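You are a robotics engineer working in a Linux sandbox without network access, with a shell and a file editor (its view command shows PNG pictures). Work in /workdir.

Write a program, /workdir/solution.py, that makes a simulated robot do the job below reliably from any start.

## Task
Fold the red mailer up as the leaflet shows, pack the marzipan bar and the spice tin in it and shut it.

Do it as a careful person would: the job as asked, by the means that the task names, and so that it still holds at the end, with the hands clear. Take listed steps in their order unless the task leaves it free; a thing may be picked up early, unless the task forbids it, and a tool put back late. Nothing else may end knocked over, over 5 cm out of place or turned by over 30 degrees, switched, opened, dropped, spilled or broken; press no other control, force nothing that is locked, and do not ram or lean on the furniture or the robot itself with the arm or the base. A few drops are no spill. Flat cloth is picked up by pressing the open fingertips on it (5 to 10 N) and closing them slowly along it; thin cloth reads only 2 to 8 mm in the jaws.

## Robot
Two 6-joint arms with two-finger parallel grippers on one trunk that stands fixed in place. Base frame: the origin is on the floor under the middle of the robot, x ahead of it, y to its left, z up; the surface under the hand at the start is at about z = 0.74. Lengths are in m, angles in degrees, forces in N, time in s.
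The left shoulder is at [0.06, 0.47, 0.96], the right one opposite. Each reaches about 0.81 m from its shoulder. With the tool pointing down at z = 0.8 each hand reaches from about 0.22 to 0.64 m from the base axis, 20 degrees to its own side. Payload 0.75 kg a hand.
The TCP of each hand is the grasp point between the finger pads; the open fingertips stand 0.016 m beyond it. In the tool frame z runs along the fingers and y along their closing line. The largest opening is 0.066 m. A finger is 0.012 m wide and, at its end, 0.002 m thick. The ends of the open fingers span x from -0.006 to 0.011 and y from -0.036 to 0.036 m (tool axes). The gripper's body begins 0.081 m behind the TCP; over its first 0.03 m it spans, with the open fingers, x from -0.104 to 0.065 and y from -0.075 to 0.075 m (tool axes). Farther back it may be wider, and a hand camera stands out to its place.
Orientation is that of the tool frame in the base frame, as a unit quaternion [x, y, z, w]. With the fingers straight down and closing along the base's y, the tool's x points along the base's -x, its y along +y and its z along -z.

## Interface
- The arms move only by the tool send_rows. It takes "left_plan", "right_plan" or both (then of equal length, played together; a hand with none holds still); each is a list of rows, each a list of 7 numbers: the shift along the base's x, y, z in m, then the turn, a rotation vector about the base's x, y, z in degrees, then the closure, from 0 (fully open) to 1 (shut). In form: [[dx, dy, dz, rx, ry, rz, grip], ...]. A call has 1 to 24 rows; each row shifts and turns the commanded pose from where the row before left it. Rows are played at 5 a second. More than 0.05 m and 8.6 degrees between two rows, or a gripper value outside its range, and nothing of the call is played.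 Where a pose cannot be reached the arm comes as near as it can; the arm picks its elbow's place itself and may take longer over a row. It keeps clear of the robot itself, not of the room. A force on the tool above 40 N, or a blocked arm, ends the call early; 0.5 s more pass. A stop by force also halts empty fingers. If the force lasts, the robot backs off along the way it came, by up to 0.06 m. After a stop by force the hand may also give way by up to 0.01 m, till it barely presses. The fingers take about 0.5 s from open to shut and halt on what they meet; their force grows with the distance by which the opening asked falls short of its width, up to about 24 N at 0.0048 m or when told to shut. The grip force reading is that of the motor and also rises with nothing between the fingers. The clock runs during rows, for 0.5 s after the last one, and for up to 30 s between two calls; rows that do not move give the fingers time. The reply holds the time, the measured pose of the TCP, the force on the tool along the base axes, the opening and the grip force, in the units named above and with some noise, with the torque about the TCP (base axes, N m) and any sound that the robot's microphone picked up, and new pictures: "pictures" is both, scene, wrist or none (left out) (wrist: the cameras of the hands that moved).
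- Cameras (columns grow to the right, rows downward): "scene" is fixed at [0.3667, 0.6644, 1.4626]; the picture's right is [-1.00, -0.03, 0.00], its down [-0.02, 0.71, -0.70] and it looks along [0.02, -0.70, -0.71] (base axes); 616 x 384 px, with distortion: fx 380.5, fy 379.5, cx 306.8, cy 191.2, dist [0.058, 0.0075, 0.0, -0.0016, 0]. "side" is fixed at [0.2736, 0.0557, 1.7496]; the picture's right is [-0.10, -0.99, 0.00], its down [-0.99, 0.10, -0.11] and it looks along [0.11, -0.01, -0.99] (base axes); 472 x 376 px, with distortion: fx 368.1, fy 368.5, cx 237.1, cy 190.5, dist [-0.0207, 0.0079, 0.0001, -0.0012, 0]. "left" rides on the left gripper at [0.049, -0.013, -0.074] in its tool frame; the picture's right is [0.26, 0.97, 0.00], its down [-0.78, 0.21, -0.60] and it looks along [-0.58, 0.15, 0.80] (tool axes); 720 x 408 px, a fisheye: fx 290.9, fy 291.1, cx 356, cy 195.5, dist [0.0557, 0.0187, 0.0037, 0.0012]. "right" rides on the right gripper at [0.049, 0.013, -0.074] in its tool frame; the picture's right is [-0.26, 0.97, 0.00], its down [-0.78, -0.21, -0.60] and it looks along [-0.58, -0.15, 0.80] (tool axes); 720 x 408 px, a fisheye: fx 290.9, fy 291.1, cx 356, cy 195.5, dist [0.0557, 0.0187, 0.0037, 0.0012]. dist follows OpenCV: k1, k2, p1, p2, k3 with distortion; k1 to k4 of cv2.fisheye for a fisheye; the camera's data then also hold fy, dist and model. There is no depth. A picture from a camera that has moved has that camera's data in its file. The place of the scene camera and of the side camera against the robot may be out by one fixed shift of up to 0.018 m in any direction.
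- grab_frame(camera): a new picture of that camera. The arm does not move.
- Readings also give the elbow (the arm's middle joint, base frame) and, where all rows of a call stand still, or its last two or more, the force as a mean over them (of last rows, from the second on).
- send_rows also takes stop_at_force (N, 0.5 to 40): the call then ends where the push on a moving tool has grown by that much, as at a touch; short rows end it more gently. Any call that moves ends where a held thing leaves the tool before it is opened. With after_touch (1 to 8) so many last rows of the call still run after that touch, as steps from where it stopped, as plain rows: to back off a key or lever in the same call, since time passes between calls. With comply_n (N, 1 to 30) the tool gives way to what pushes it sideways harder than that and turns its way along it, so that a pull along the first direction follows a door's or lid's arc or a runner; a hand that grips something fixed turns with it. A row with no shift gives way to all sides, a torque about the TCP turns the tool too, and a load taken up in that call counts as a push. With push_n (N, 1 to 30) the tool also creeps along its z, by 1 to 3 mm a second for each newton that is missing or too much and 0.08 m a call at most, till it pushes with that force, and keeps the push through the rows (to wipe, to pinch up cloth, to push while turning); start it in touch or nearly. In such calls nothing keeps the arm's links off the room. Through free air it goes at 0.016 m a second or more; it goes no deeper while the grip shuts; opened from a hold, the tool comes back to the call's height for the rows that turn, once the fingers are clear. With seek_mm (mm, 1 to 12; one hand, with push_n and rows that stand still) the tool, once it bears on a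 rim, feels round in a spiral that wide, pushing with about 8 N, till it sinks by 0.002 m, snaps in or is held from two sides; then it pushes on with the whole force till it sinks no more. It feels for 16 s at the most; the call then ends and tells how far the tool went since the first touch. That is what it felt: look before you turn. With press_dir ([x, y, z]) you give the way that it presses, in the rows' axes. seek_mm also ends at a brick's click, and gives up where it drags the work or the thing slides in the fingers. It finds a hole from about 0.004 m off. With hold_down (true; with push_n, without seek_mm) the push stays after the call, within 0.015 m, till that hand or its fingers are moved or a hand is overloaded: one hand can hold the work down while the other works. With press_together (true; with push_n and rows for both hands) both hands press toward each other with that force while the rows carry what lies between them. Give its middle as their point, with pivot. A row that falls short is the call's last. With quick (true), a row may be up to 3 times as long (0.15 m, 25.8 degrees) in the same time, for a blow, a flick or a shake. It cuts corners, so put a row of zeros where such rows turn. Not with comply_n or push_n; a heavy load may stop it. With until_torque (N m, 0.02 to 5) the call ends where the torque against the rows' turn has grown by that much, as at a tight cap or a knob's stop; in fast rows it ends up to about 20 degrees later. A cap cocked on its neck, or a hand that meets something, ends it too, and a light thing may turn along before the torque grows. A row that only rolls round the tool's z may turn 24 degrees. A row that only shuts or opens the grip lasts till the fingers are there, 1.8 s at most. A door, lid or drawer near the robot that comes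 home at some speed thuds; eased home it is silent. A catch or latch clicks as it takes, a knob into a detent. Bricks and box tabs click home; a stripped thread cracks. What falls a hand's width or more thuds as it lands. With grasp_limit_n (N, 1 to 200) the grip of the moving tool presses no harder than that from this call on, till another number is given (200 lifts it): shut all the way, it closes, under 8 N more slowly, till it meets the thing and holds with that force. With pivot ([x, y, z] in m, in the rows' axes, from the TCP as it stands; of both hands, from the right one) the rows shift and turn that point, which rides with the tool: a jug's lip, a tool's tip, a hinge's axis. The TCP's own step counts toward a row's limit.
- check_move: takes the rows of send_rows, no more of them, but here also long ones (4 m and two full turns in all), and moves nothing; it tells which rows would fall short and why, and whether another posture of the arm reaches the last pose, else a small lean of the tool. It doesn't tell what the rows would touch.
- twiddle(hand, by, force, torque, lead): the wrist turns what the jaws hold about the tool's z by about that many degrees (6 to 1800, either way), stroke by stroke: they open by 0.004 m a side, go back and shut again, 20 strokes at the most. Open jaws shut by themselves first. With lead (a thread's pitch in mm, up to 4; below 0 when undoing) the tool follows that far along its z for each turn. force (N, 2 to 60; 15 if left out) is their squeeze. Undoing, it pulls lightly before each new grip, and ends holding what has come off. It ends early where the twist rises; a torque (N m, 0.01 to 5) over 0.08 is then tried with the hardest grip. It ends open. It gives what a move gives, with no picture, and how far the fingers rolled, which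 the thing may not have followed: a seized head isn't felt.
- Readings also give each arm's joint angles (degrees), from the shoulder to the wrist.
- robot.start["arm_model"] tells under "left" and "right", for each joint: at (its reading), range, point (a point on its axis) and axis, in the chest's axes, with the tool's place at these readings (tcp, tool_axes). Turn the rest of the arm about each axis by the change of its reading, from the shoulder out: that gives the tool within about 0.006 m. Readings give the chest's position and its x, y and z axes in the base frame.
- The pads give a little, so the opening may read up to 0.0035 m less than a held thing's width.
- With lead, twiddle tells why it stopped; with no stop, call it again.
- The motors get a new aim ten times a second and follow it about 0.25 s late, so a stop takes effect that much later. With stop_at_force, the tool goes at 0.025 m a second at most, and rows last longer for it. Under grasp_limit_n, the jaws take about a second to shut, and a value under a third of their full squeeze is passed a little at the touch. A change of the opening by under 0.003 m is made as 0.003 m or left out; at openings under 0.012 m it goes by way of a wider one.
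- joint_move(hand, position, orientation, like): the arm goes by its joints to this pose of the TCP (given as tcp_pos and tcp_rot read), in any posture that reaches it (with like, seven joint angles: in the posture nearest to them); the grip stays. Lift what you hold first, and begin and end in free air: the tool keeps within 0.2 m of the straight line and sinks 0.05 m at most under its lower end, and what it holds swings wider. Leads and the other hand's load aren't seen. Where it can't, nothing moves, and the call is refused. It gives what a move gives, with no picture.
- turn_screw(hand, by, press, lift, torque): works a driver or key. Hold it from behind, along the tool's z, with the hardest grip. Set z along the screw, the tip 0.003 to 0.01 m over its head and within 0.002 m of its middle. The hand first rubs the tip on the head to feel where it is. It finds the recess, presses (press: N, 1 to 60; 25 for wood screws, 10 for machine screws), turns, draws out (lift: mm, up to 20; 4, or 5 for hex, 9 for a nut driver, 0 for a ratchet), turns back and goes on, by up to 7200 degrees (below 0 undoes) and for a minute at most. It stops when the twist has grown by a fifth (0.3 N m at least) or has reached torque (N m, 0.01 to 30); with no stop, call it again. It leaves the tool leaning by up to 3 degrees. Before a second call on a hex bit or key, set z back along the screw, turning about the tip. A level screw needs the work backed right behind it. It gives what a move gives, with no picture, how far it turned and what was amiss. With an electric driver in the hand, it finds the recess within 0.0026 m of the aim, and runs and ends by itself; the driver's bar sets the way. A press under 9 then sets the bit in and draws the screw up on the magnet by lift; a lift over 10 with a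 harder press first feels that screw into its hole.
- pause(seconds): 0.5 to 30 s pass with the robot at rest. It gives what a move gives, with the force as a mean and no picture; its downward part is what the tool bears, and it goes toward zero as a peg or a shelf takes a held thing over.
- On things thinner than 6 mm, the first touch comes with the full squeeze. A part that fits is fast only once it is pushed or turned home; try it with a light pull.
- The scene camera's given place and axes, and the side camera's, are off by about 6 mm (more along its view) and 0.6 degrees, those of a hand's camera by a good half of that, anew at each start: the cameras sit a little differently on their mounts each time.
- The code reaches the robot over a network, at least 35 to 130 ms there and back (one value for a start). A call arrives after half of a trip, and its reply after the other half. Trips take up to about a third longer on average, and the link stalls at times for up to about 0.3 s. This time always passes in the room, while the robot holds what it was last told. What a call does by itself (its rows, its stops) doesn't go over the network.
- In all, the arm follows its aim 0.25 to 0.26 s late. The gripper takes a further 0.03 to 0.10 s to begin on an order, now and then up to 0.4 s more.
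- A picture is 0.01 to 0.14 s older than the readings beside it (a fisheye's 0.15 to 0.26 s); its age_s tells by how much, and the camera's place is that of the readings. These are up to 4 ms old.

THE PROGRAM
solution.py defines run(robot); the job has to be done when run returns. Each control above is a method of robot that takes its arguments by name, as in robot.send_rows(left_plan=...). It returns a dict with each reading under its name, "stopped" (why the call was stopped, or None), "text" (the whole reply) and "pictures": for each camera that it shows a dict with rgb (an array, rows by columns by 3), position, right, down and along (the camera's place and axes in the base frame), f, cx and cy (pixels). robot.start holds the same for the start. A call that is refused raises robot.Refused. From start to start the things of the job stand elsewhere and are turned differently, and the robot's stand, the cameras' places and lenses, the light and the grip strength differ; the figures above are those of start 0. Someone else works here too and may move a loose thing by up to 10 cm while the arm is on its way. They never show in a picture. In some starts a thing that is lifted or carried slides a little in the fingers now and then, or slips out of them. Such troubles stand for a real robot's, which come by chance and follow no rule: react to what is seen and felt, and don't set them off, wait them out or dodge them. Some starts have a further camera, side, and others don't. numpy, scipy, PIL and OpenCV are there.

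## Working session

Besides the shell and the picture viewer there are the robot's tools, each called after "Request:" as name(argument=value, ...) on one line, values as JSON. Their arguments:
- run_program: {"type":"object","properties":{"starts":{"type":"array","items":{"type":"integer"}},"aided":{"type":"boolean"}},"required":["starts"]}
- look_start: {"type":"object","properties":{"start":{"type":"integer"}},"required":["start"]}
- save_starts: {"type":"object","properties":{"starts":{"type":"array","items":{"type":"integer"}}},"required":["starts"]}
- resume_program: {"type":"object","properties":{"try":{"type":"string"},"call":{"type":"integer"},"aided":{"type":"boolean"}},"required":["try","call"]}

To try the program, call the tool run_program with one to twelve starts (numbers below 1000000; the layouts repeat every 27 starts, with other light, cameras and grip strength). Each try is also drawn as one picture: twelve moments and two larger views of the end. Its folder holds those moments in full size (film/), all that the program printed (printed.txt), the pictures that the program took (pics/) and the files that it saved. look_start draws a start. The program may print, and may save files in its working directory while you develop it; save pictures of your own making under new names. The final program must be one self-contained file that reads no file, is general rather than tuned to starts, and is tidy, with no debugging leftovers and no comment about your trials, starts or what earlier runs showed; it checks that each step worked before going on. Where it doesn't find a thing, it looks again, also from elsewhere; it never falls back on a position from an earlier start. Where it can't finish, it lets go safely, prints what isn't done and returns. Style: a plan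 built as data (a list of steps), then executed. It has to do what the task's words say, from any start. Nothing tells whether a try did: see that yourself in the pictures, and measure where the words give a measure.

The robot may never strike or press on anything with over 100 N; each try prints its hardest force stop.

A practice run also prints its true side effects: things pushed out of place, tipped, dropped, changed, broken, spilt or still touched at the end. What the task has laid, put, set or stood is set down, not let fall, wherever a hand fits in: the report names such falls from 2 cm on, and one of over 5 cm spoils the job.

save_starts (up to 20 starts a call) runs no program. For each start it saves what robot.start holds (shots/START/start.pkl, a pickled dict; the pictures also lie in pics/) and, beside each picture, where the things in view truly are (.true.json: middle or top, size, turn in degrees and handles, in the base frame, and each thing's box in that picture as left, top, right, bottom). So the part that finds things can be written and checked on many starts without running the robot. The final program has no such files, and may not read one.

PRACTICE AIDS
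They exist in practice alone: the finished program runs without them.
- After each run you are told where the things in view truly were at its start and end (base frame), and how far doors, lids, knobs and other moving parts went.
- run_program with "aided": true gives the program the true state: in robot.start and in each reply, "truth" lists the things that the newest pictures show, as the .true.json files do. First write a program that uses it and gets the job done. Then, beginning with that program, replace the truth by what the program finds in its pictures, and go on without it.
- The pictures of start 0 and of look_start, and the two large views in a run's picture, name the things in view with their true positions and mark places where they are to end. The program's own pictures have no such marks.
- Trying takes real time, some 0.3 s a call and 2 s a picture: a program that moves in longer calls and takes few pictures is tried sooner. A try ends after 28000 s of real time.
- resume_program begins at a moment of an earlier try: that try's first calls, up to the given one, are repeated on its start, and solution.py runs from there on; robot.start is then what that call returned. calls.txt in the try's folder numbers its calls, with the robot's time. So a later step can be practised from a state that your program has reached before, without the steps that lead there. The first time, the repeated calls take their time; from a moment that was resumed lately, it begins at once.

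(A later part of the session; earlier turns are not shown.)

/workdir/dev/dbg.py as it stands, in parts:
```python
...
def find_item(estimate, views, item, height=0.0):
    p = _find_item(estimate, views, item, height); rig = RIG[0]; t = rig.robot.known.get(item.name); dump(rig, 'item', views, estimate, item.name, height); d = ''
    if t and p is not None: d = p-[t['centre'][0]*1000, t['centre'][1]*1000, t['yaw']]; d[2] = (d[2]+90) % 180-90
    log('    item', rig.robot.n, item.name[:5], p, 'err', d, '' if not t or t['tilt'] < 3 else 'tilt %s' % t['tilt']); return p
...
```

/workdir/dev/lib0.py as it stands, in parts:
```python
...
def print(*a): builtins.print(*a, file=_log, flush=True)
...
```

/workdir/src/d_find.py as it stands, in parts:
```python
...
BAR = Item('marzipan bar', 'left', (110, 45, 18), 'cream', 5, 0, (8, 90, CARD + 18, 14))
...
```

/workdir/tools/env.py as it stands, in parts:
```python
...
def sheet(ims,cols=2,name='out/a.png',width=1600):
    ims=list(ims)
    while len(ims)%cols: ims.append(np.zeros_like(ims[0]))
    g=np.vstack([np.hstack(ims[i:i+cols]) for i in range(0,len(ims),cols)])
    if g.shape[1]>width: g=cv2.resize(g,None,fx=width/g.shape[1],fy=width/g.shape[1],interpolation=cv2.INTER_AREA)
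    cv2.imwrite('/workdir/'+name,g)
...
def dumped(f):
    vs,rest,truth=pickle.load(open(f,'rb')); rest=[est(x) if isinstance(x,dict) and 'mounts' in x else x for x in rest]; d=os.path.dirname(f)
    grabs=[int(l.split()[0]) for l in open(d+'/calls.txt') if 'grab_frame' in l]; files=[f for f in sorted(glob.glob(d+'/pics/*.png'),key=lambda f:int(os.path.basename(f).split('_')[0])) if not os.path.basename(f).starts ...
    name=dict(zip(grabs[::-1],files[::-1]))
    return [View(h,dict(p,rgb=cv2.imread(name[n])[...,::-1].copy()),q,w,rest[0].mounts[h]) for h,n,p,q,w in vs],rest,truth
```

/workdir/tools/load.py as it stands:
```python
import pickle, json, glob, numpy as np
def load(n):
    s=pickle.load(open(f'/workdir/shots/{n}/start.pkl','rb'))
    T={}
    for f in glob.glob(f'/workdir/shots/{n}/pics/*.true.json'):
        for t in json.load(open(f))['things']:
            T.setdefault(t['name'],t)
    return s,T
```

```bash
cd /workdir && sed -n '/^STEP 15/,$p' runs/057_start24/log.txt | cut -c1-190 | head -70; echo; sed -n '/^STEP 15/,/^STEP 17/p' runs/057_start25/log.txt | cut -c1-230
```

```text
STEP 15 pack the spice tin call 695 t 1383.3
    item 700 spice [304.3 -377.7 91.6] err [0.3 2.3 2.6] 
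    item 702 spice [302.7 -375.7 90.3] err [-1.3 4.3 1.4] 
    item 704 spice [302.0 -375.0 88.9] err [-2.0 5.0 -0.1] 
    held 711 w 52.4 [3.0 0.0 5.0] [0.0 0.0 0.0] err [-3.5 6.1 -2.8] 0
    item 717 spice [434.2 1.5 -0.7] err [-3.8 6.5 -0.7] 
  survey 724 place [431.3 0.5 0.1] err [-1.7 4.5 0.1] t0 B=90/? Lw=69/85 Rfe=82/90
STEP 16 pack the marzipan bar call 724 t 1449.8
    item 729 marzi [300.0 377.5 91.5] err [-6.0 5.5 1.5] 
    item 731 marzi [300.8 376.6 90.4] err [-5.2 4.6 0.4] 
    item 734 marzi [300.7 377.3 90.0] err [-5.3 5.3 0.0] 
    held 743 w 44.6 [-15.0 0.0 8.0] [0.0 0.0 0.0] err [-0.7 21.2 -6.9] 44
    item 749 marzi [438.0 -22.0 87.3] err [4.0 -6.0 -11.7] tilt 41
    fit True 732 97 [435.0 -71.7 -12.6]
  survey 756 place [435.0 -71.7 -12.6] err [-0.0 4.3 0.4] t0 B=90/89
STEP 17 fold the left wing in call 756 t 1516.5
    approach 760 119 15
    fit True 850 96 [415.6 -13.0 -11.4]
  survey 775 place [415.6 -13.0 -11.4] err [-1.4 4.0 0.6] t0 B=90/? Lw=70/85
    approach 779 120 17
    fit False 872 136 [411.2 -5.2 -7.8]
    fit False 867 135 [411.7 -5.6 -7.8]
    fit True 871 118 [411.3 -5.1 -7.8]
  survey 791 place [411.3 -5.1 -7.8] err [-0.7 4.9 1.2] t0 B=89/?
    approach 795 121 17
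    fit False 813 152 [405.9 -0.6 -5.3]
    fit False 814 153 [405.6 -1.0 -5.4]
    fit False 814 152 [405.9 -0.6 -5.3]
    fit False 814 153 [405.6 -1.0 -5.4]
    fit True 1686 198 [405.4 -1.7 -5.4]
  survey 812 place [405.4 -1.7 -5.4] err [-1.6 3.3 0.6] t0 B=90/?
    approach 816 125 13
  survey 840 place [405.0 -1.0 -5.6] err [-2.0 4.0 0.4] t0 lid=-2/? Lt=82/94 Li=98/86 Lw=96/94
STEP 18 fold the right wing in call 840 t 1687.4
  survey 869 place [405.1 -0.9 -6.0] err [-0.9 5.1 -0.0] t0 lid=-2/? Lt=82/94 Li=98/86 Rt=84/95 Ri=99/85 Rw=95/95
STEP 19 bend the tuck flap call 869 t 1746.2
  survey 891 place [404.3 -0.9 -5.9] err [-2.7 4.1 0.1] t0 lid=0/? tuck=46/? Lt=82/94 Li=98/86 Rt=84/94 Ri=99/85
STEP 20 shut the lid call 891 t 1794.9
  survey 938 place [405.5 -1.1 -6.1] err [-1.5 3.9 -0.1] t0 lid=81/? tuck=93/? Lt=82/94 Li=98/86 Rt=84/94 Ri=99/86
  AMISS ['the lid stands at 81 degrees']
STEP 20 shut the lid call 938 t 1870.6
  survey 976 place [412.8 1.5 -2.2] err [-1.2 4.5 0.8] t0 lid=82/? tuck=95/? Lt=82/94 Li=98/86 Rt=84/94 Ri=99/86
  AMISS ['the lid stands at 82 degrees']
STEP 20 shut the lid call 976 t 1934.7
  survey 1012 place [421.6 6.0 3.2] err [-1.4 5.0 0.2] t0 lid=82/? tuck=92/? Lt=82/94 Li=98/85 Rt=84/93 Ri=99/86
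  AMISS ['the lid stands at 82 degrees']
STEP 20 shut the lid call 1012 t 1998.7
  survey 1026 place [414.6 -1.1 3.8] err [-0.4 4.9 -0.2] t0 B=90/? Lt=82/94 Li=98/86 Rt=84/93 Ri=99/86
  survey 1041 place [410.0 -1.8 2.7] err [-1.0 5.2 0.7] t0 B=90/? Lt=82/94 Li=98/86 Rt=84/93 Ri=99/86
  survey 1056 place [409.9 -2.9 1.3] err [-1.1 5.1 0.3] t0 B=90/? Lt=82/94 Li=98/86 Rt=84/93 Ri=99/86
  survey 1096 place [419.7 1.0 7.0] err [-1.3 6.0 0.0] t0 lid=82/? tuck=96/? Lt=82/93 Li=98/86 Rt=84/92 Ri=99/87
  AMISS ['the lid stands at 82 degrees']
STEP 20 shut the lid call 1096 t 2140.6
  survey 1111 place [409.5 -2.2 2.1] err [-0.5 4.8 0.1] t0 B=90/? Lt=82/93 Li=98/86 Rt=84/92 Ri=99/87
  survey 1151 place [419.6 2.9 9.0] err [-1.4 5.9 -0.0] t0 lid=82/? tuck=95/? Lt=82/93 Li=98/86 Rt=84/92 Ri=99/88
  AMISS ['the lid stands at 82 degrees']
END 1151 2233.1 (421,-3,741 y9 t0) Lbe=89.5 Lfe=89.5 Li=86.1 Lo=89.6 Lt=93.2 Lw=95.1 Rbe=89.5 Rfe=89.5 Ri=87.5 Ro=89.6 Rt=91.9 Rw=90.3

STEP 15 pack the spice tin call 553 t 1033.3
    item 558 spice [305.0 -378.5 94.5] err [0.0 -1.5 3.5] 
    item 561 spice [302.2 -377.2 90.3] err [-2.8 -0.2 -0.6] 
    item 563 spice [301.5 -376.5 89.3] err [-3.5 0.5 -1.7] 
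    held 573 w 52.5 [1.5 0.0 5.0] [0.0 0.0 0.0] err [-0.8 0.9 -3.7] 0
    item 579 spice [416.0 7.0 1.5] err [0.0 1.0 -0.5] 
  survey 586 place [412.0 5.5 1.1] err [0.0 -0.5 -0.9] t0 B=90/?
STEP 16 pack the marzipan bar call 586 t 1113.1
    item 591 marzi [300.0 377.5 92.2] err [2.0 0.5 2.2] 
    item 593 marzi [301.5 377.5 89.7] err [3.5 0.5 -0.4] 
    item 596 marzi [300.8 375.3 89.3] err [2.8 -1.7 -0.7] 
   TEXT 600 stopped in row 7 (left hand): the held thing left the tool; the commanded pose is now the measured one
    renew 605 left [0.2 0.5 0.5 -0.2 0.0 0.9] -> [0.2 0.4 0.5 -0.2 -0.0 0.9]
    renew 606 right [-0.3 0.6 -0.7 -0.6 -0.0 0.0] -> [-0.3 0.6 -0.8 -0.3 -0.1 -0.0]
  survey 617 place [412.2 5.3 1.2] err [0.2 -0.7 -0.8] t0 B=90/?
  AMISS ['the fingers have lost their hold']
STEP 16 pack the marzipan bar call 617 t 1178.5
    item 621 marzi [363.0 190.5 95.2] err [5.0 -2.5 0.2] 
    item 623 marzi [227.0 -519.3 22.1] err [-131.0 -712.3 -72.8] 
   TEXT 625 left hand out of reach, approached as far as the arm can: row 18 (row 18: the arm would meet the robot's body; short by 0.007 m and 1.0 degrees)
   TEXT 626 stopped (left hand): the arm was blocked (hand on the robot's body); the commanded pose is now the measured one
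   TEXT 627 left hand out of reach, approached as far as the arm can: row 1 (row 1: the arm would meet the robot's body; short by 0.012 m and 2.0 degrees)
    renew 631 left [1.7 1.0 -1.6 1.4 1.4 -3.1] -> [0.2 0.2 0.1 0.1 -0.0 0.1]
    renew 632 right [0.2 0.1 0.2 0.3 -0.3 -0.8] -> [0.2 0.1 0.1 0.3 -0.2 -0.8]
  survey 643 place [412.3 6.2 1.3] err [0.3 0.2 -0.7] t0 B=90/?
  AMISS ["a move was cut short (stopped (left hand): the arm was blocked (hand on the robot's body); the commanded pose is now the measured one)"]
STEP 16 pack the marzipan bar call 643 t 1231.1
    item 647 marzi [362.3 189.0 97.8] err [4.3 -4.0 2.9] 
    item 649 marzi [360.0 191.0 95.6] err [2.0 -2.0 0.6] 
    item 652 marzi [360.0 194.5 95.2] err [2.0 1.5 0.2] 
    held 659 w 45.0 [4.5 0.0 5.0] [0.0 -0.7 0.0] err [2.2 -2.2 -2.3] 14
    item 665 marzi [416.5 10.5 91.5] err [0.5 0.5 0.5] 
  survey 672 place [412.0 5.6 1.2] err [-0.0 -0.4 -0.8] t0 B=90/?
STEP 17 fold the left wing in call 672 t 1288.8
```

```bash
cd /workdir && cat src/d_find.py | sed -n 75,200p
```

```text
    others = [apply(pose, PANELS[name].shape) for name, pose in estimate.placed().items() if name not in moving]
    uncovered = [canvas.evidence * ~canvas.cover(others) for canvas in canvases]

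    def score(state):
        poses = estimate.placed(state)
        shapes = [apply(poses[name], PANELS[name].shape) for name in moving]
        total = -min(1.5 * max(abs(angle - known[name]) for name, angle in state.items()), 50)
        return total + sum(evidence[canvas.cover(shapes)].sum() + canvas.stripes(poses, moving)
                           for canvas, evidence in zip(canvases, uncovered))

    states = states_of(crease)
    return max([{name: known[name] for name in states[0]}] + states, key=score)


def fits(estimate, views):
    borne, gainsaid = estimate.agreement(views)
    return borne > 15 * len(views) and gainsaid < 0.15 * borne


def fitted(estimate, views, creases, starts):
    """A new estimate, with the mailer sought from these places on and these creases at any angle."""
    prior = estimate.loosened()
    canvases = card_canvases(prior, views)
    prior.put(best_place(prior, canvases, starts, (16, 8, 4, 2)), 4, 2)
    result = deepcopy(prior)
    for attempt in range(3):
        changed = attempt == 0
        for crease in creases:
            state = best_state(result, canvases, crease)
            if attempt == 0 or any(abs(angle - result.angles[name]) > 5 for name, angle in state.items()):
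                changed = True
                for name, angle in state.items():
                    prior.expect(name, angle, 5)
                    result.expect(name, angle, 5)
        if not changed:
            break
        prior.put(best_place(result, canvases, [result.place], (3,)), 4, 2)
        result = deepcopy(prior)
        result.update(views)
        canvases = card_canvases(result, views)
    return result


def places_around(place):
    return [place, *(place + np.diag([70, 70, 35])), *(place - np.diag([70, 70, 35]))]


def calibrated(estimate, views):
    """A new estimate, with the arms' geometry fitted to these pictures of the flat blank."""
    result = deepcopy(estimate)
    canvases = card_canvases(result, views)
    place = best_place(result, canvases, places_around(result.place), (24, 12, 6))
    result.put(place, 15, 5)
    eyes = [result.box @ inverse(standing(*best_place(result, [canvas], [place], (8, 4, 2)))) @ canvas.eye
            for canvas in canvases]
    result.update(views, (25, 20, 16, 12, 8, 5, 4, 3, 3), eyes)
    result.calibration = result.mean.copy(), result.cov.copy()
    return result


class Item:
    """A flat block of one colour; how it is gripped, and the x, yaw, height and tilt at which it is packed."""

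    def __init__(self, name, hand, size, colour, squeeze, lean, packed):
        self.name, self.hand, self.size, self.colour = name, hand, np.array(size), colour
        self.squeeze, self.lean, (self.x, self.yaw, self.height, self.tilt) = squeeze, lean, packed
        self.side = 1 if hand == 'left' else -1
        length, width, height = self.size / 2
        self.corners = np.array([(a * x, b * y, z) for x, y in ((length, width - 5), (length - 5, width), (0, width))
                                 for a in (-1, 1) for b in (-1, 1) for z in (0, 2 * height)])


TIN = Item('spice tin', 'right', (86, 53, 18), 'green', 12, 12, (2, 0, CARD, 0))
BAR = Item('marzipan bar', 'left', (110, 45, 18), 'cream', 5, 0, (8, 90, CARD + 18, 14))


def find_item(estimate, views, item, height=0.0):
    """The x, y and yaw of an item that lies flat at this height, or None."""
    canvases = [Canvas(estimate, view, getattr(view, item.colour), view.table | view.red) for view in views]
    cells = np.stack(np.meshgrid(np.arange(215, EASEL - 10, 5), np.arange(-560, 561, 5)), -1)
    tops = np.concatenate([cells, np.full((*cells.shape[:2], 1), TABLE + height + item.size[2])], -1)
    seen = sum(sample(canvas.evidence.clip(0), canvas.pixels(tops) / COARSE) * canvas.view.inside(canvas.pixels(tops))
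               for canvas in canvases)
    likely = cv2.GaussianBlur(seen, (0, 0), 4)

    def covered(place):
        shape = apply(standing(*place, height), item.corners)
        return np.concatenate([canvas.evidence[canvas.cover([shape], True)] for canvas in canvases])

    def score(place):
        return covered(place).sum()

    found = []
    while likely.max() > 0.2 and len(found) < 4:
        start = cells[np.unravel_index(likely.argmax(), likely.shape)]
        likely[np.linalg.norm(cells - start, axis=2) < 70] = 0
        found.append(max((climb(score, [*start, yaw], (12, 6, 3)) for yaw in range(0, 180, 30)), key=second))
    for place, _ in sorted(found, key=second, reverse=True):
        place = climb(score, place, (3, 1.5, 0.7))[0]
        evidence = covered(place)
        own, foreign = evidence.clip(0).sum(), -evidence.clip(None, 0).sum()
        if own > max(40, 0.4 * len(evidence)) and foreign < 0.25 * own:
            return place
    return None


def find_held(estimate, view, item, grasp):
    """The grasp as it now is, if the item has slid or turned between the fingers."""
    canvas = Canvas(estimate, view, getattr(view, item.colour), view.table | view.red)
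    tool = estimate.tool(view.hand, view.q)

    def slid(way):
        return spin(Y * way[2], apply(grasp, TIP)) @ shift([way[0], 0, way[1]])

    def score(way):
        cost = 8 * np.linalg.norm(way * np.array([1, 3, 3]))
        return canvas.weigh([apply(tool @ inverse(grasp) @ slid(way), item.corners)], True) - cost

    return inverse(slid(climb(score, np.zeros(3), (6, 3, 1.5))[0])) @ grasp
```

```bash
cd /workdir && ls runs/057_start24/pics | sed -n '/^07[3-5]/p' | tr '\n' ' '; ls runs/057_start25/pics | sed -n '/^06[0-2]/p' | tr '\n' ' '; python3 - <<'EOF'
import pickle
def load(p):
    f=open(p,'rb'); H=[]
    while True:
        try: H.append(pickle.load(f))
        except EOFError: return H
for run,a,b in (('057_start24',735,757),('057_start25',597,603)):
  print(run)
  for h in load('runs/%s/hist.pkl'%run):
    if a<=h[0]<=b:
        T=h[7].get('truth') or []; T=T['things'] if isinstance(T,dict) else T
        d={t['name']:t for t in T}
        print(h[0],h[3][1:3],'w%.1f f%.1f'%(h[7]['left_gripper_width']*1000,h[7]['left_gripper_force']),[round(v*1000) for v in h[7]['left_tcp_pos']],*[(n[:4],[round(v*1000) for v in d[n]['centre']],d[n]['yaw'],d[n]['tilt']) for n in ('marzipan bar','red mailer') if n in d])
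EOF
```

```text
073_right.json 073_right.png 057_start24
735 ['take_up:1691', 'follow:968'] w65.7 f0.1 [305, 371, 760] ('marz', [306, 372, 749], 90.0, 0) ('red ', [433, -4, 741], -90.0, 0)
736 ['take_up:1694', 'grip:1063'] w45.0 f6.2 [304, 372, 758] ('marz', [304, 372, 749], 90.0, 0) ('red ', [433, -4, 741], -90.0, 0)
737 ['carry:1705', 'follow:968'] w45.0 f5.9 [379, 211, 865] ('marz', [382, 215, 854], 90.0, 1) ('red ', [433, -4, 741], -90.0, 0)
738 ['carry:1705', 'follow:968'] w45.0 f7.1 [430, -8, 828] ('marz', [436, -5, 819], 91.0, 14) ('red ', [448, -82, 741], -99.0, 0)
739 ['carry:1705', 'follow:968'] w45.0 f6.6 [433, -10, 812] ('marz', [439, -8, 803], 102.0, 41) ('red ', [448, -82, 741], -100.0, 0)
740 ['set_down:1719', 'settle:1057'] w45.0 f6.3 [434, -10, 811] ('marz', [440, -9, 802], 102.0, 43) ('red ', [449, -82, 741], -100.0, 0)
741 ['set_down:1719', 'settle:1057'] w44.6 f6.3 [435, -11, 810] ('marz', [441, -9, 801], 103.0, 44) ('red ', [448, -82, 742], -100.0, 0)
742 ['set_down:1719', 'settle:1057'] w44.6 f6.1 [435, -11, 810] ('marz', [441, -9, 801], 103.0, 44) ('red ', [448, -82, 742], -100.0, 0)
744 ['set_down:1722', 'carry:1705'] w44.6 f6.2 [440, -23, 805] ('marz', [445, -21, 796], 105.0, 45) ('red ', [449, -82, 742], -100.0, 1)
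745 ['set_down:1723', 'follow:968'] w44.6 f6.2 [439, -23, 804] ('marz', [444, -21, 795], 105.0, 45) ('red ', [449, -82, 742], -100.0, 0)
746 ['set_down:1724', 'grip:1063'] w54.9 f0.1 [440, -23, 804] ('marz', [445, -20, 790], 103.0, 43) ('red ', [449, -82, 741], -100.0, 0)
747 ['set_down:1725', 'follow:968'] w56.7 f0.1 [411, -18, 875] ('marz', [434, -16, 789], 99.0, 41) ('red ', [435, -76, 741], -103.0, 0)
748 ['grip:1063', 'call:881'] w65.7 f0.1 [410, -19, 876] ('marz', [434, -16, 789], 99.0, 41) ('red ', [435, -76, 741], -103.0, 0)
750 ['survey:1235', 'look_from:1214'] w65.7 f0.0 [365, 89, 948] ('marz', [434, -16, 789], 99.0, 41) ('red ', [435, -76, 741], -103.0, 0)
751 ['survey:1235', 'look_from:1214'] w65.7 f0.0 [437, 192, 930] ('marz', [434, -16, 789], 99.0, 41) ('red ', [435, -76, 741], -103.0, 0)
754 ['survey:1235', 'look_from:1214'] w65.7 f0.1 [440, 307, 850] ('marz', [434, -17, 789], 99.0, 41) ('red ', [435, -76, 741], -103.0, 0)
757 ['drag:1189', 'approach:1956'] w0.0 f22.2 [475, 110, 850] ('marz', [434, -17, 789], 99.0, 41) ('red ', [435, -76, 741], -103.0, 0)
057_start25
597 ['take_up:1691', 'follow:968'] w65.8 f0.0 [297, 374, 760] ('marz', [298, 377, 749], -90.0, 0) ('red ', [412, 6, 741], -88.0, 0)
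598 ['take_up:1694', 'grip:1063'] w44.7 f5.3 [296, 373, 759] ('marz', [295, 377, 749], -90.0, 0) ('red ', [412, 6, 741], -88.0, 0)
599 ['carry:1705', 'follow:968'] w44.7 f6.1 [361, 227, 862] ('marz', [360, 229, 851], -89.0, 0) ('red ', [412, 6, 741], -88.0, 0)
600 ['carry:1705', 'follow:968'] w16.4 f0.1 [384, 160, 864] ('marz', [358, 193, 749], -85.0, 0) ('red ', [412, 6, 741], -88.0, 0)
601 ['carry:1711', 'follow:968'] w0.0 f10.3 [379, 162, 918] ('marz', [358, 193, 749], -85.0, 0) ('red ', [412, 6, 741], -88.0, 0)
602 ['retrace:1042', 'send:943'] w0.0 f10.0 [379, 162, 918] ('marz', [358, 193, 749], -85.0, 0) ('red ', [412, 6, 741], -88.0, 0)
603 ['survey:1235', 'look_from:1214'] w65.5 f0.2 [370, 170, 920] ('marz', [358, 193, 749], -85.0, 0) ('red ', [412, 6, 741], -88.0, 0)
```

```bash
cd /workdir && ls runs/057_start25 | grep -v pkl; for f in runs/05[0-7]_start*/log.txt; do awk -v f=$f '/^STEP/{s=$0} /left the tool/{print f, substr(s,1,40), substr($0,1,60)} /held /{split($0,a,"["); if (a[2] !~ /^-?[0-4]\.[0-9] 0\.0 [3-7]/) print f, substr(s,1,40), $0}' $f; done | cut -c6-190; grep -c "held " runs/05[0-7]_start*/log.txt | awk -F: '{s+=$2} END{print s, "carries"}'
```

```text
calls.txt
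film
film.png
log.txt
pics
printed.txt
solution.py
052_start10/log.txt STEP 2 set the marzipan bar aside call 3     held 45 w 44.7 [15.0 0.0 5.0] [0.0 -1.5 0.0] err [-2.3 -0.5 -2.8] 1
052_start12/log.txt STEP 1 set the spice tin aside call 28 t     held 42 w 50.7 [4.5 0.0 2.0] [0.0 0.7 0.0] err [-2.2 2.7 -1.5] 1
052_start12/log.txt STEP 2 set the marzipan bar aside call 4     held 63 w 44.7 [10.5 0.0 5.0] [0.0 0.0 0.0] err [-2.8 -2.2 -2.1] 0
055_start15/log.txt STEP 1 set the spice tin aside call 14 t    TEXT 24 stopped in row 21 (right hand): the held thing le
055_start15/log.txt STEP 1 set the spice tin aside call 14 t    TEXT 24 stopped in row 21 (right hand): the held thing left the tool; the commanded pose is now the measured one
055_start15/log.txt STEP 1 set the spice tin aside call 14 t   AMISS ['a move was cut short (stopped in row 21 (right han
055_start15/log.txt STEP 1 set the spice tin aside call 14 t   AMISS ['a move was cut short (stopped in row 21 (right hand): the held thing left the tool; the commanded pose is now the 
056_start13/log.txt STEP 11 roll the right side in and lock     TEXT 418 stopped in row 3 (right hand): the held thing le
056_start13/log.txt STEP 11 roll the right side in and lock     TEXT 418 stopped in row 3 (right hand): the held thing left the tool; the commanded pose is now the measured one
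056_start13/log.txt STEP 11 roll the right side in and lock    AMISS ['a move was cut short (stopped in row 3 (right hand
056_start13/log.txt STEP 11 roll the right side in and lock    AMISS ['a move was cut short (stopped in row 3 (right hand): the held thing left the tool; the commanded pose is now the m
056_start15/log.txt STEP 1 set the spice tin aside call 14 t     held 28 w 52.4 [0.0 0.0 8.0] [0.0 0.7 0.0] err [6.6 0.2 -1.1] 0
056_start15/log.txt STEP 2 set the marzipan bar aside call 3     held 45 w 44.8 [6.0 0.0 5.0] [0.0 -0.7 0.0] err [6.4 -1.8 -1.4] 0
056_start15/log.txt STEP 11 roll the right side in and lock     TEXT 438 stopped in row 3 (right hand): the held thing le
056_start15/log.txt STEP 11 roll the right side in and lock     TEXT 438 stopped in row 3 (right hand): the held thing left the tool; the commanded pose is now the measured one
056_start15/log.txt STEP 11 roll the right side in and lock    AMISS ['a move was cut short (stopped in row 3 (right hand
056_start15/log.txt STEP 11 roll the right side in and lock    AMISS ['a move was cut short (stopped in row 3 (right hand): the held thing left the tool; the commanded pose is now the m
057_start24/log.txt STEP 16 pack the marzipan bar call 724 t     held 743 w 44.6 [-15.0 0.0 8.0] [0.0 0.0 0.0] err [-0.7 21.2 -6.9] 44
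057_start25/log.txt STEP 16 pack the marzipan bar call 586 t    TEXT 600 stopped in row 7 (left hand): the held thing lef
057_start25/log.txt STEP 16 pack the marzipan bar call 586 t    TEXT 600 stopped in row 7 (left hand): the held thing left the tool; the commanded pose is now the measured one
057_start27/log.txt STEP 2 set the marzipan bar aside call 3     held 43 w 44.8 [6.0 0.0 5.0] [0.0 -1.5 0.0] err [4.6 -3.8 -2.0] 1
057_start28/log.txt STEP 11 roll the right side in and lock     TEXT 497 stopped in row 4 (right hand): the held thing le
057_start28/log.txt STEP 11 roll the right side in and lock     TEXT 497 stopped in row 4 (right hand): the held thing left the tool; the commanded pose is now the measured one
057_start28/log.txt STEP 11 roll the right side in and lock     TEXT 539 stopped in row 3 (right hand): the held thing le
057_start28/log.txt STEP 11 roll the right side in and lock     TEXT 539 stopped in row 3 (right hand): the held thing left the tool; the commanded pose is now the measured one
057_start29/log.txt STEP 16 pack the marzipan bar call 611 t     held 629 w 44.8 [3.0 0.0 8.0] [0.0 0.0 0.0] err [4.4 -5.1 -4.9] 14
73 carries
```

View /workdir/runs/057_start25/pics/623_left.png

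```text
The path /workdir/runs/057_start25/pics/623_left.png does not exist. Please provide a valid path.
```

```bash
cd /workdir && ls runs/057_start25/pics | wc -l; ls runs/057_start25/pics | tail -5; sed -n 620,626p runs/057_start25/calls.txt | cut -c1-100; cat tools/items.py | head -40; cat tools/v.sh
```

```text
378
849_right.png
851_left.json
851_left.png
852_right.json
852_right.png
620 1194.1 s send_rows
621 1194.2 s grab_frame
622 1197.3 s send_rows
623 1197.5 s grab_frame
624 1198.9 s send_rows
625 1203.2 s send_rows
626 1204.2 s joint_move
# items.py GLOB: find_item on all dumped item pictures
exec(open('/workdir/tools/env.py').read())
for d in sorted(sum((glob.glob('/workdir/runs/'+g+'*') for g in sys.argv[1:]),[])):
    known={}; H=iter(history(d.split('/')[-1].replace('start',''))); n0=-1; out=[]
    for f in sorted(glob.glob(d+'/item_*.pkl')):
        n=int(f[-8:-4])
        for h in H:
            known.update({t['name']:t for t in things(h[7])})
            if h[0]>=n-1: break
        vs,(E,name,height),T=dumped(f); known.update({t['name']:t for t in things({'truth':T})}); t=known[name]; item=TIN if name==TIN.name else BAR
        p=find_item(E,vs,item,height)
        if p is None: out.append('%d%s:NONE'%(n,name[0])); continue
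        e=p-[t['centre'][0]*1000,t['centre'][1]*1000,t['yaw']]; e[2]=(e[2]+90)%180-90; out.append('%d%s:%.0f,%.0f,%.0f'%(n,name[0],*e))
    print(d[-11:],' '.join(out),flush=True)
#!/bin/sh
# usage: v.sh cam skip cols  -> out/a.png of last run
cd /workdir; d=$(ls -d runs/* | tail -1)
python3 - "$d" "$@" <<'P'
import cv2,numpy as np,glob,sys
d,cam,skip,cols=sys.argv[1],sys.argv[2],int(sys.argv[3]),int(sys.argv[4])
f=sorted(x for x in glob.glob(d+'/pics/*.png') if any(x.endswith(c+'.png') for c in cam.split(',')))[skip:]
ims=[]
for x in f:
    im=cv2.imread(x)
    if im.shape[1]==720: im=im[::-1,::-1]
    o=np.zeros((408,720,3),np.uint8); o[:im.shape[0],:im.shape[1]]=im[:408,:720]
    cv2.putText(o,x.split('/')[-1][:-4],(5,20),0,0.6,(0,255,255),2); ims.append(o)
while len(ims)%cols: ims.append(np.zeros_like(ims[0]))
g=np.vstack([np.hstack(ims[i:i+cols]) for i in range(0,len(ims),cols)])
if g.shape[1]>1600: g=cv2.resize(g,None,fx=1600/g.shape[1],fy=1600/g.shape[1],interpolation=cv2.INTER_AREA)
cv2.imwrite('out/a.png',g)
P
```

```bash
cd /workdir && cat tools/env.py; ls runs/057_start25/pics | grep png | awk -F_ '$1>=615 && $1<=630' | tr '\n' ' '
```

```text
import sys, glob, pickle, time, json
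sys.path.insert(0,'/workdir/tools')
for _f in sorted(glob.glob('/workdir/src/[a-y]_*.py')): exec(compile(open(_f).read(),_f,'exec'))
from load import load
np.set_printoptions(precision=2, suppress=True, linewidth=200)
def draw(E, view, eye=None):
    im=view.picture['rgb'][...,::-1].copy(); eye=E.camera(view) if eye is None else eye
    P,U,N,O,free,band=E.edges(view,eye)
    for u,f,b in zip(U,free,band): cv2.circle(im,(int(round(u[0])),int(round(u[1]))),1,(0,255,255) if f else (0,255,0) if b>2 else (255,255,255),-1)
    return im[::-1,::-1].copy()
def sheet(ims,cols=2,name='out/a.png',width=1600):
    ims=list(ims)
    while len(ims)%cols: ims.append(np.zeros_like(ims[0]))
    g=np.vstack([np.hstack(ims[i:i+cols]) for i in range(0,len(ims),cols)])
    if g.shape[1]>width: g=cv2.resize(g,None,fx=width/g.shape[1],fy=width/g.shape[1],interpolation=cv2.INTER_AREA)
    cv2.imwrite('/workdir/'+name,g)
def saved(f):
    h,pic,q,w,e,truth,qs,ws=pickle.load(open(f,'rb')); E=Estimate(e['mounts']); vars(E).update(e); return View(h,pic,q,w,E.mounts[h]),E,truth

import os; _cwd=os.getcwd(); os.chdir('/tmp'); exec(open('/workdir/dev/dbg.py').read().split('class Spy')[0]); os.chdir(_cwd)
def true_place(T):
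    m=[t for t in things({'truth':T}) if t['name']=='red mailer']
    return np.array([m[0]['centre'][0]*1000,m[0]['centre'][1]*1000,m[0]['yaw']+90]) if m else None
def true_angles(T): return {LONG[k]:v for k,v in ang({'truth':T}).items()}
BRIEF={v:k for k,v in LONG.items()}
def folder(run): return sorted(glob.glob('/workdir/runs/'+run+'*'))[-1] if run[-1]=='_' or '_' not in run else '/workdir/runs/'+run.replace('_','_start')
def history(run):
    f=open(folder(run)+'/hist.pkl','rb')
    while True:
        try: yield pickle.load(f)
        except EOFError: return
def est(e): E=Estimate(e['mounts']); vars(E).update(e); return E
def dumped(f):
    vs,rest,truth=pickle.load(open(f,'rb')); rest=[est(x) if isinstance(x,dict) and 'mounts' in x else x for x in rest]; d=os.path.dirname(f)
    grabs=[int(l.split()[0]) for l in open(d+'/calls.txt') if 'grab_frame' in l]; files=[f for f in sorted(glob.glob(d+'/pics/*.png'),key=lambda f:int(os.path.basename(f).split('_')[0])) if not os.path.basename(f).startswith('000')]
    name=dict(zip(grabs[::-1],files[::-1]))
    return [View(h,dict(p,rgb=cv2.imread(name[n])[...,::-1].copy()),q,w,rest[0].mounts[h]) for h,n,p,q,w in vs],rest,truth
615_right.png 617_right.png 628_right.png 
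```

```bash
cd /workdir && python3 - <<'EOF'
exec(open('/workdir/tools/env.py').read())
ims=[]
for n in (621,623):
    vs,(E,name,height),T=dumped('/workdir/runs/057_start25/item_%04d.pkl'%n); v=vs[-1]
    im=v.picture['rgb'][...,::-1].copy(); ims.append(im[::-1,::-1].copy()); m=im//2; m[v.cream>0.5]=(0,255,255); ims.append(m[::-1,::-1].copy())
    print(find_item(E,vs,BAR))
sheet(ims,2)
EOF
```

```text
[363.0 190.5 95.2]
[227.0 -519.3 22.1]
```

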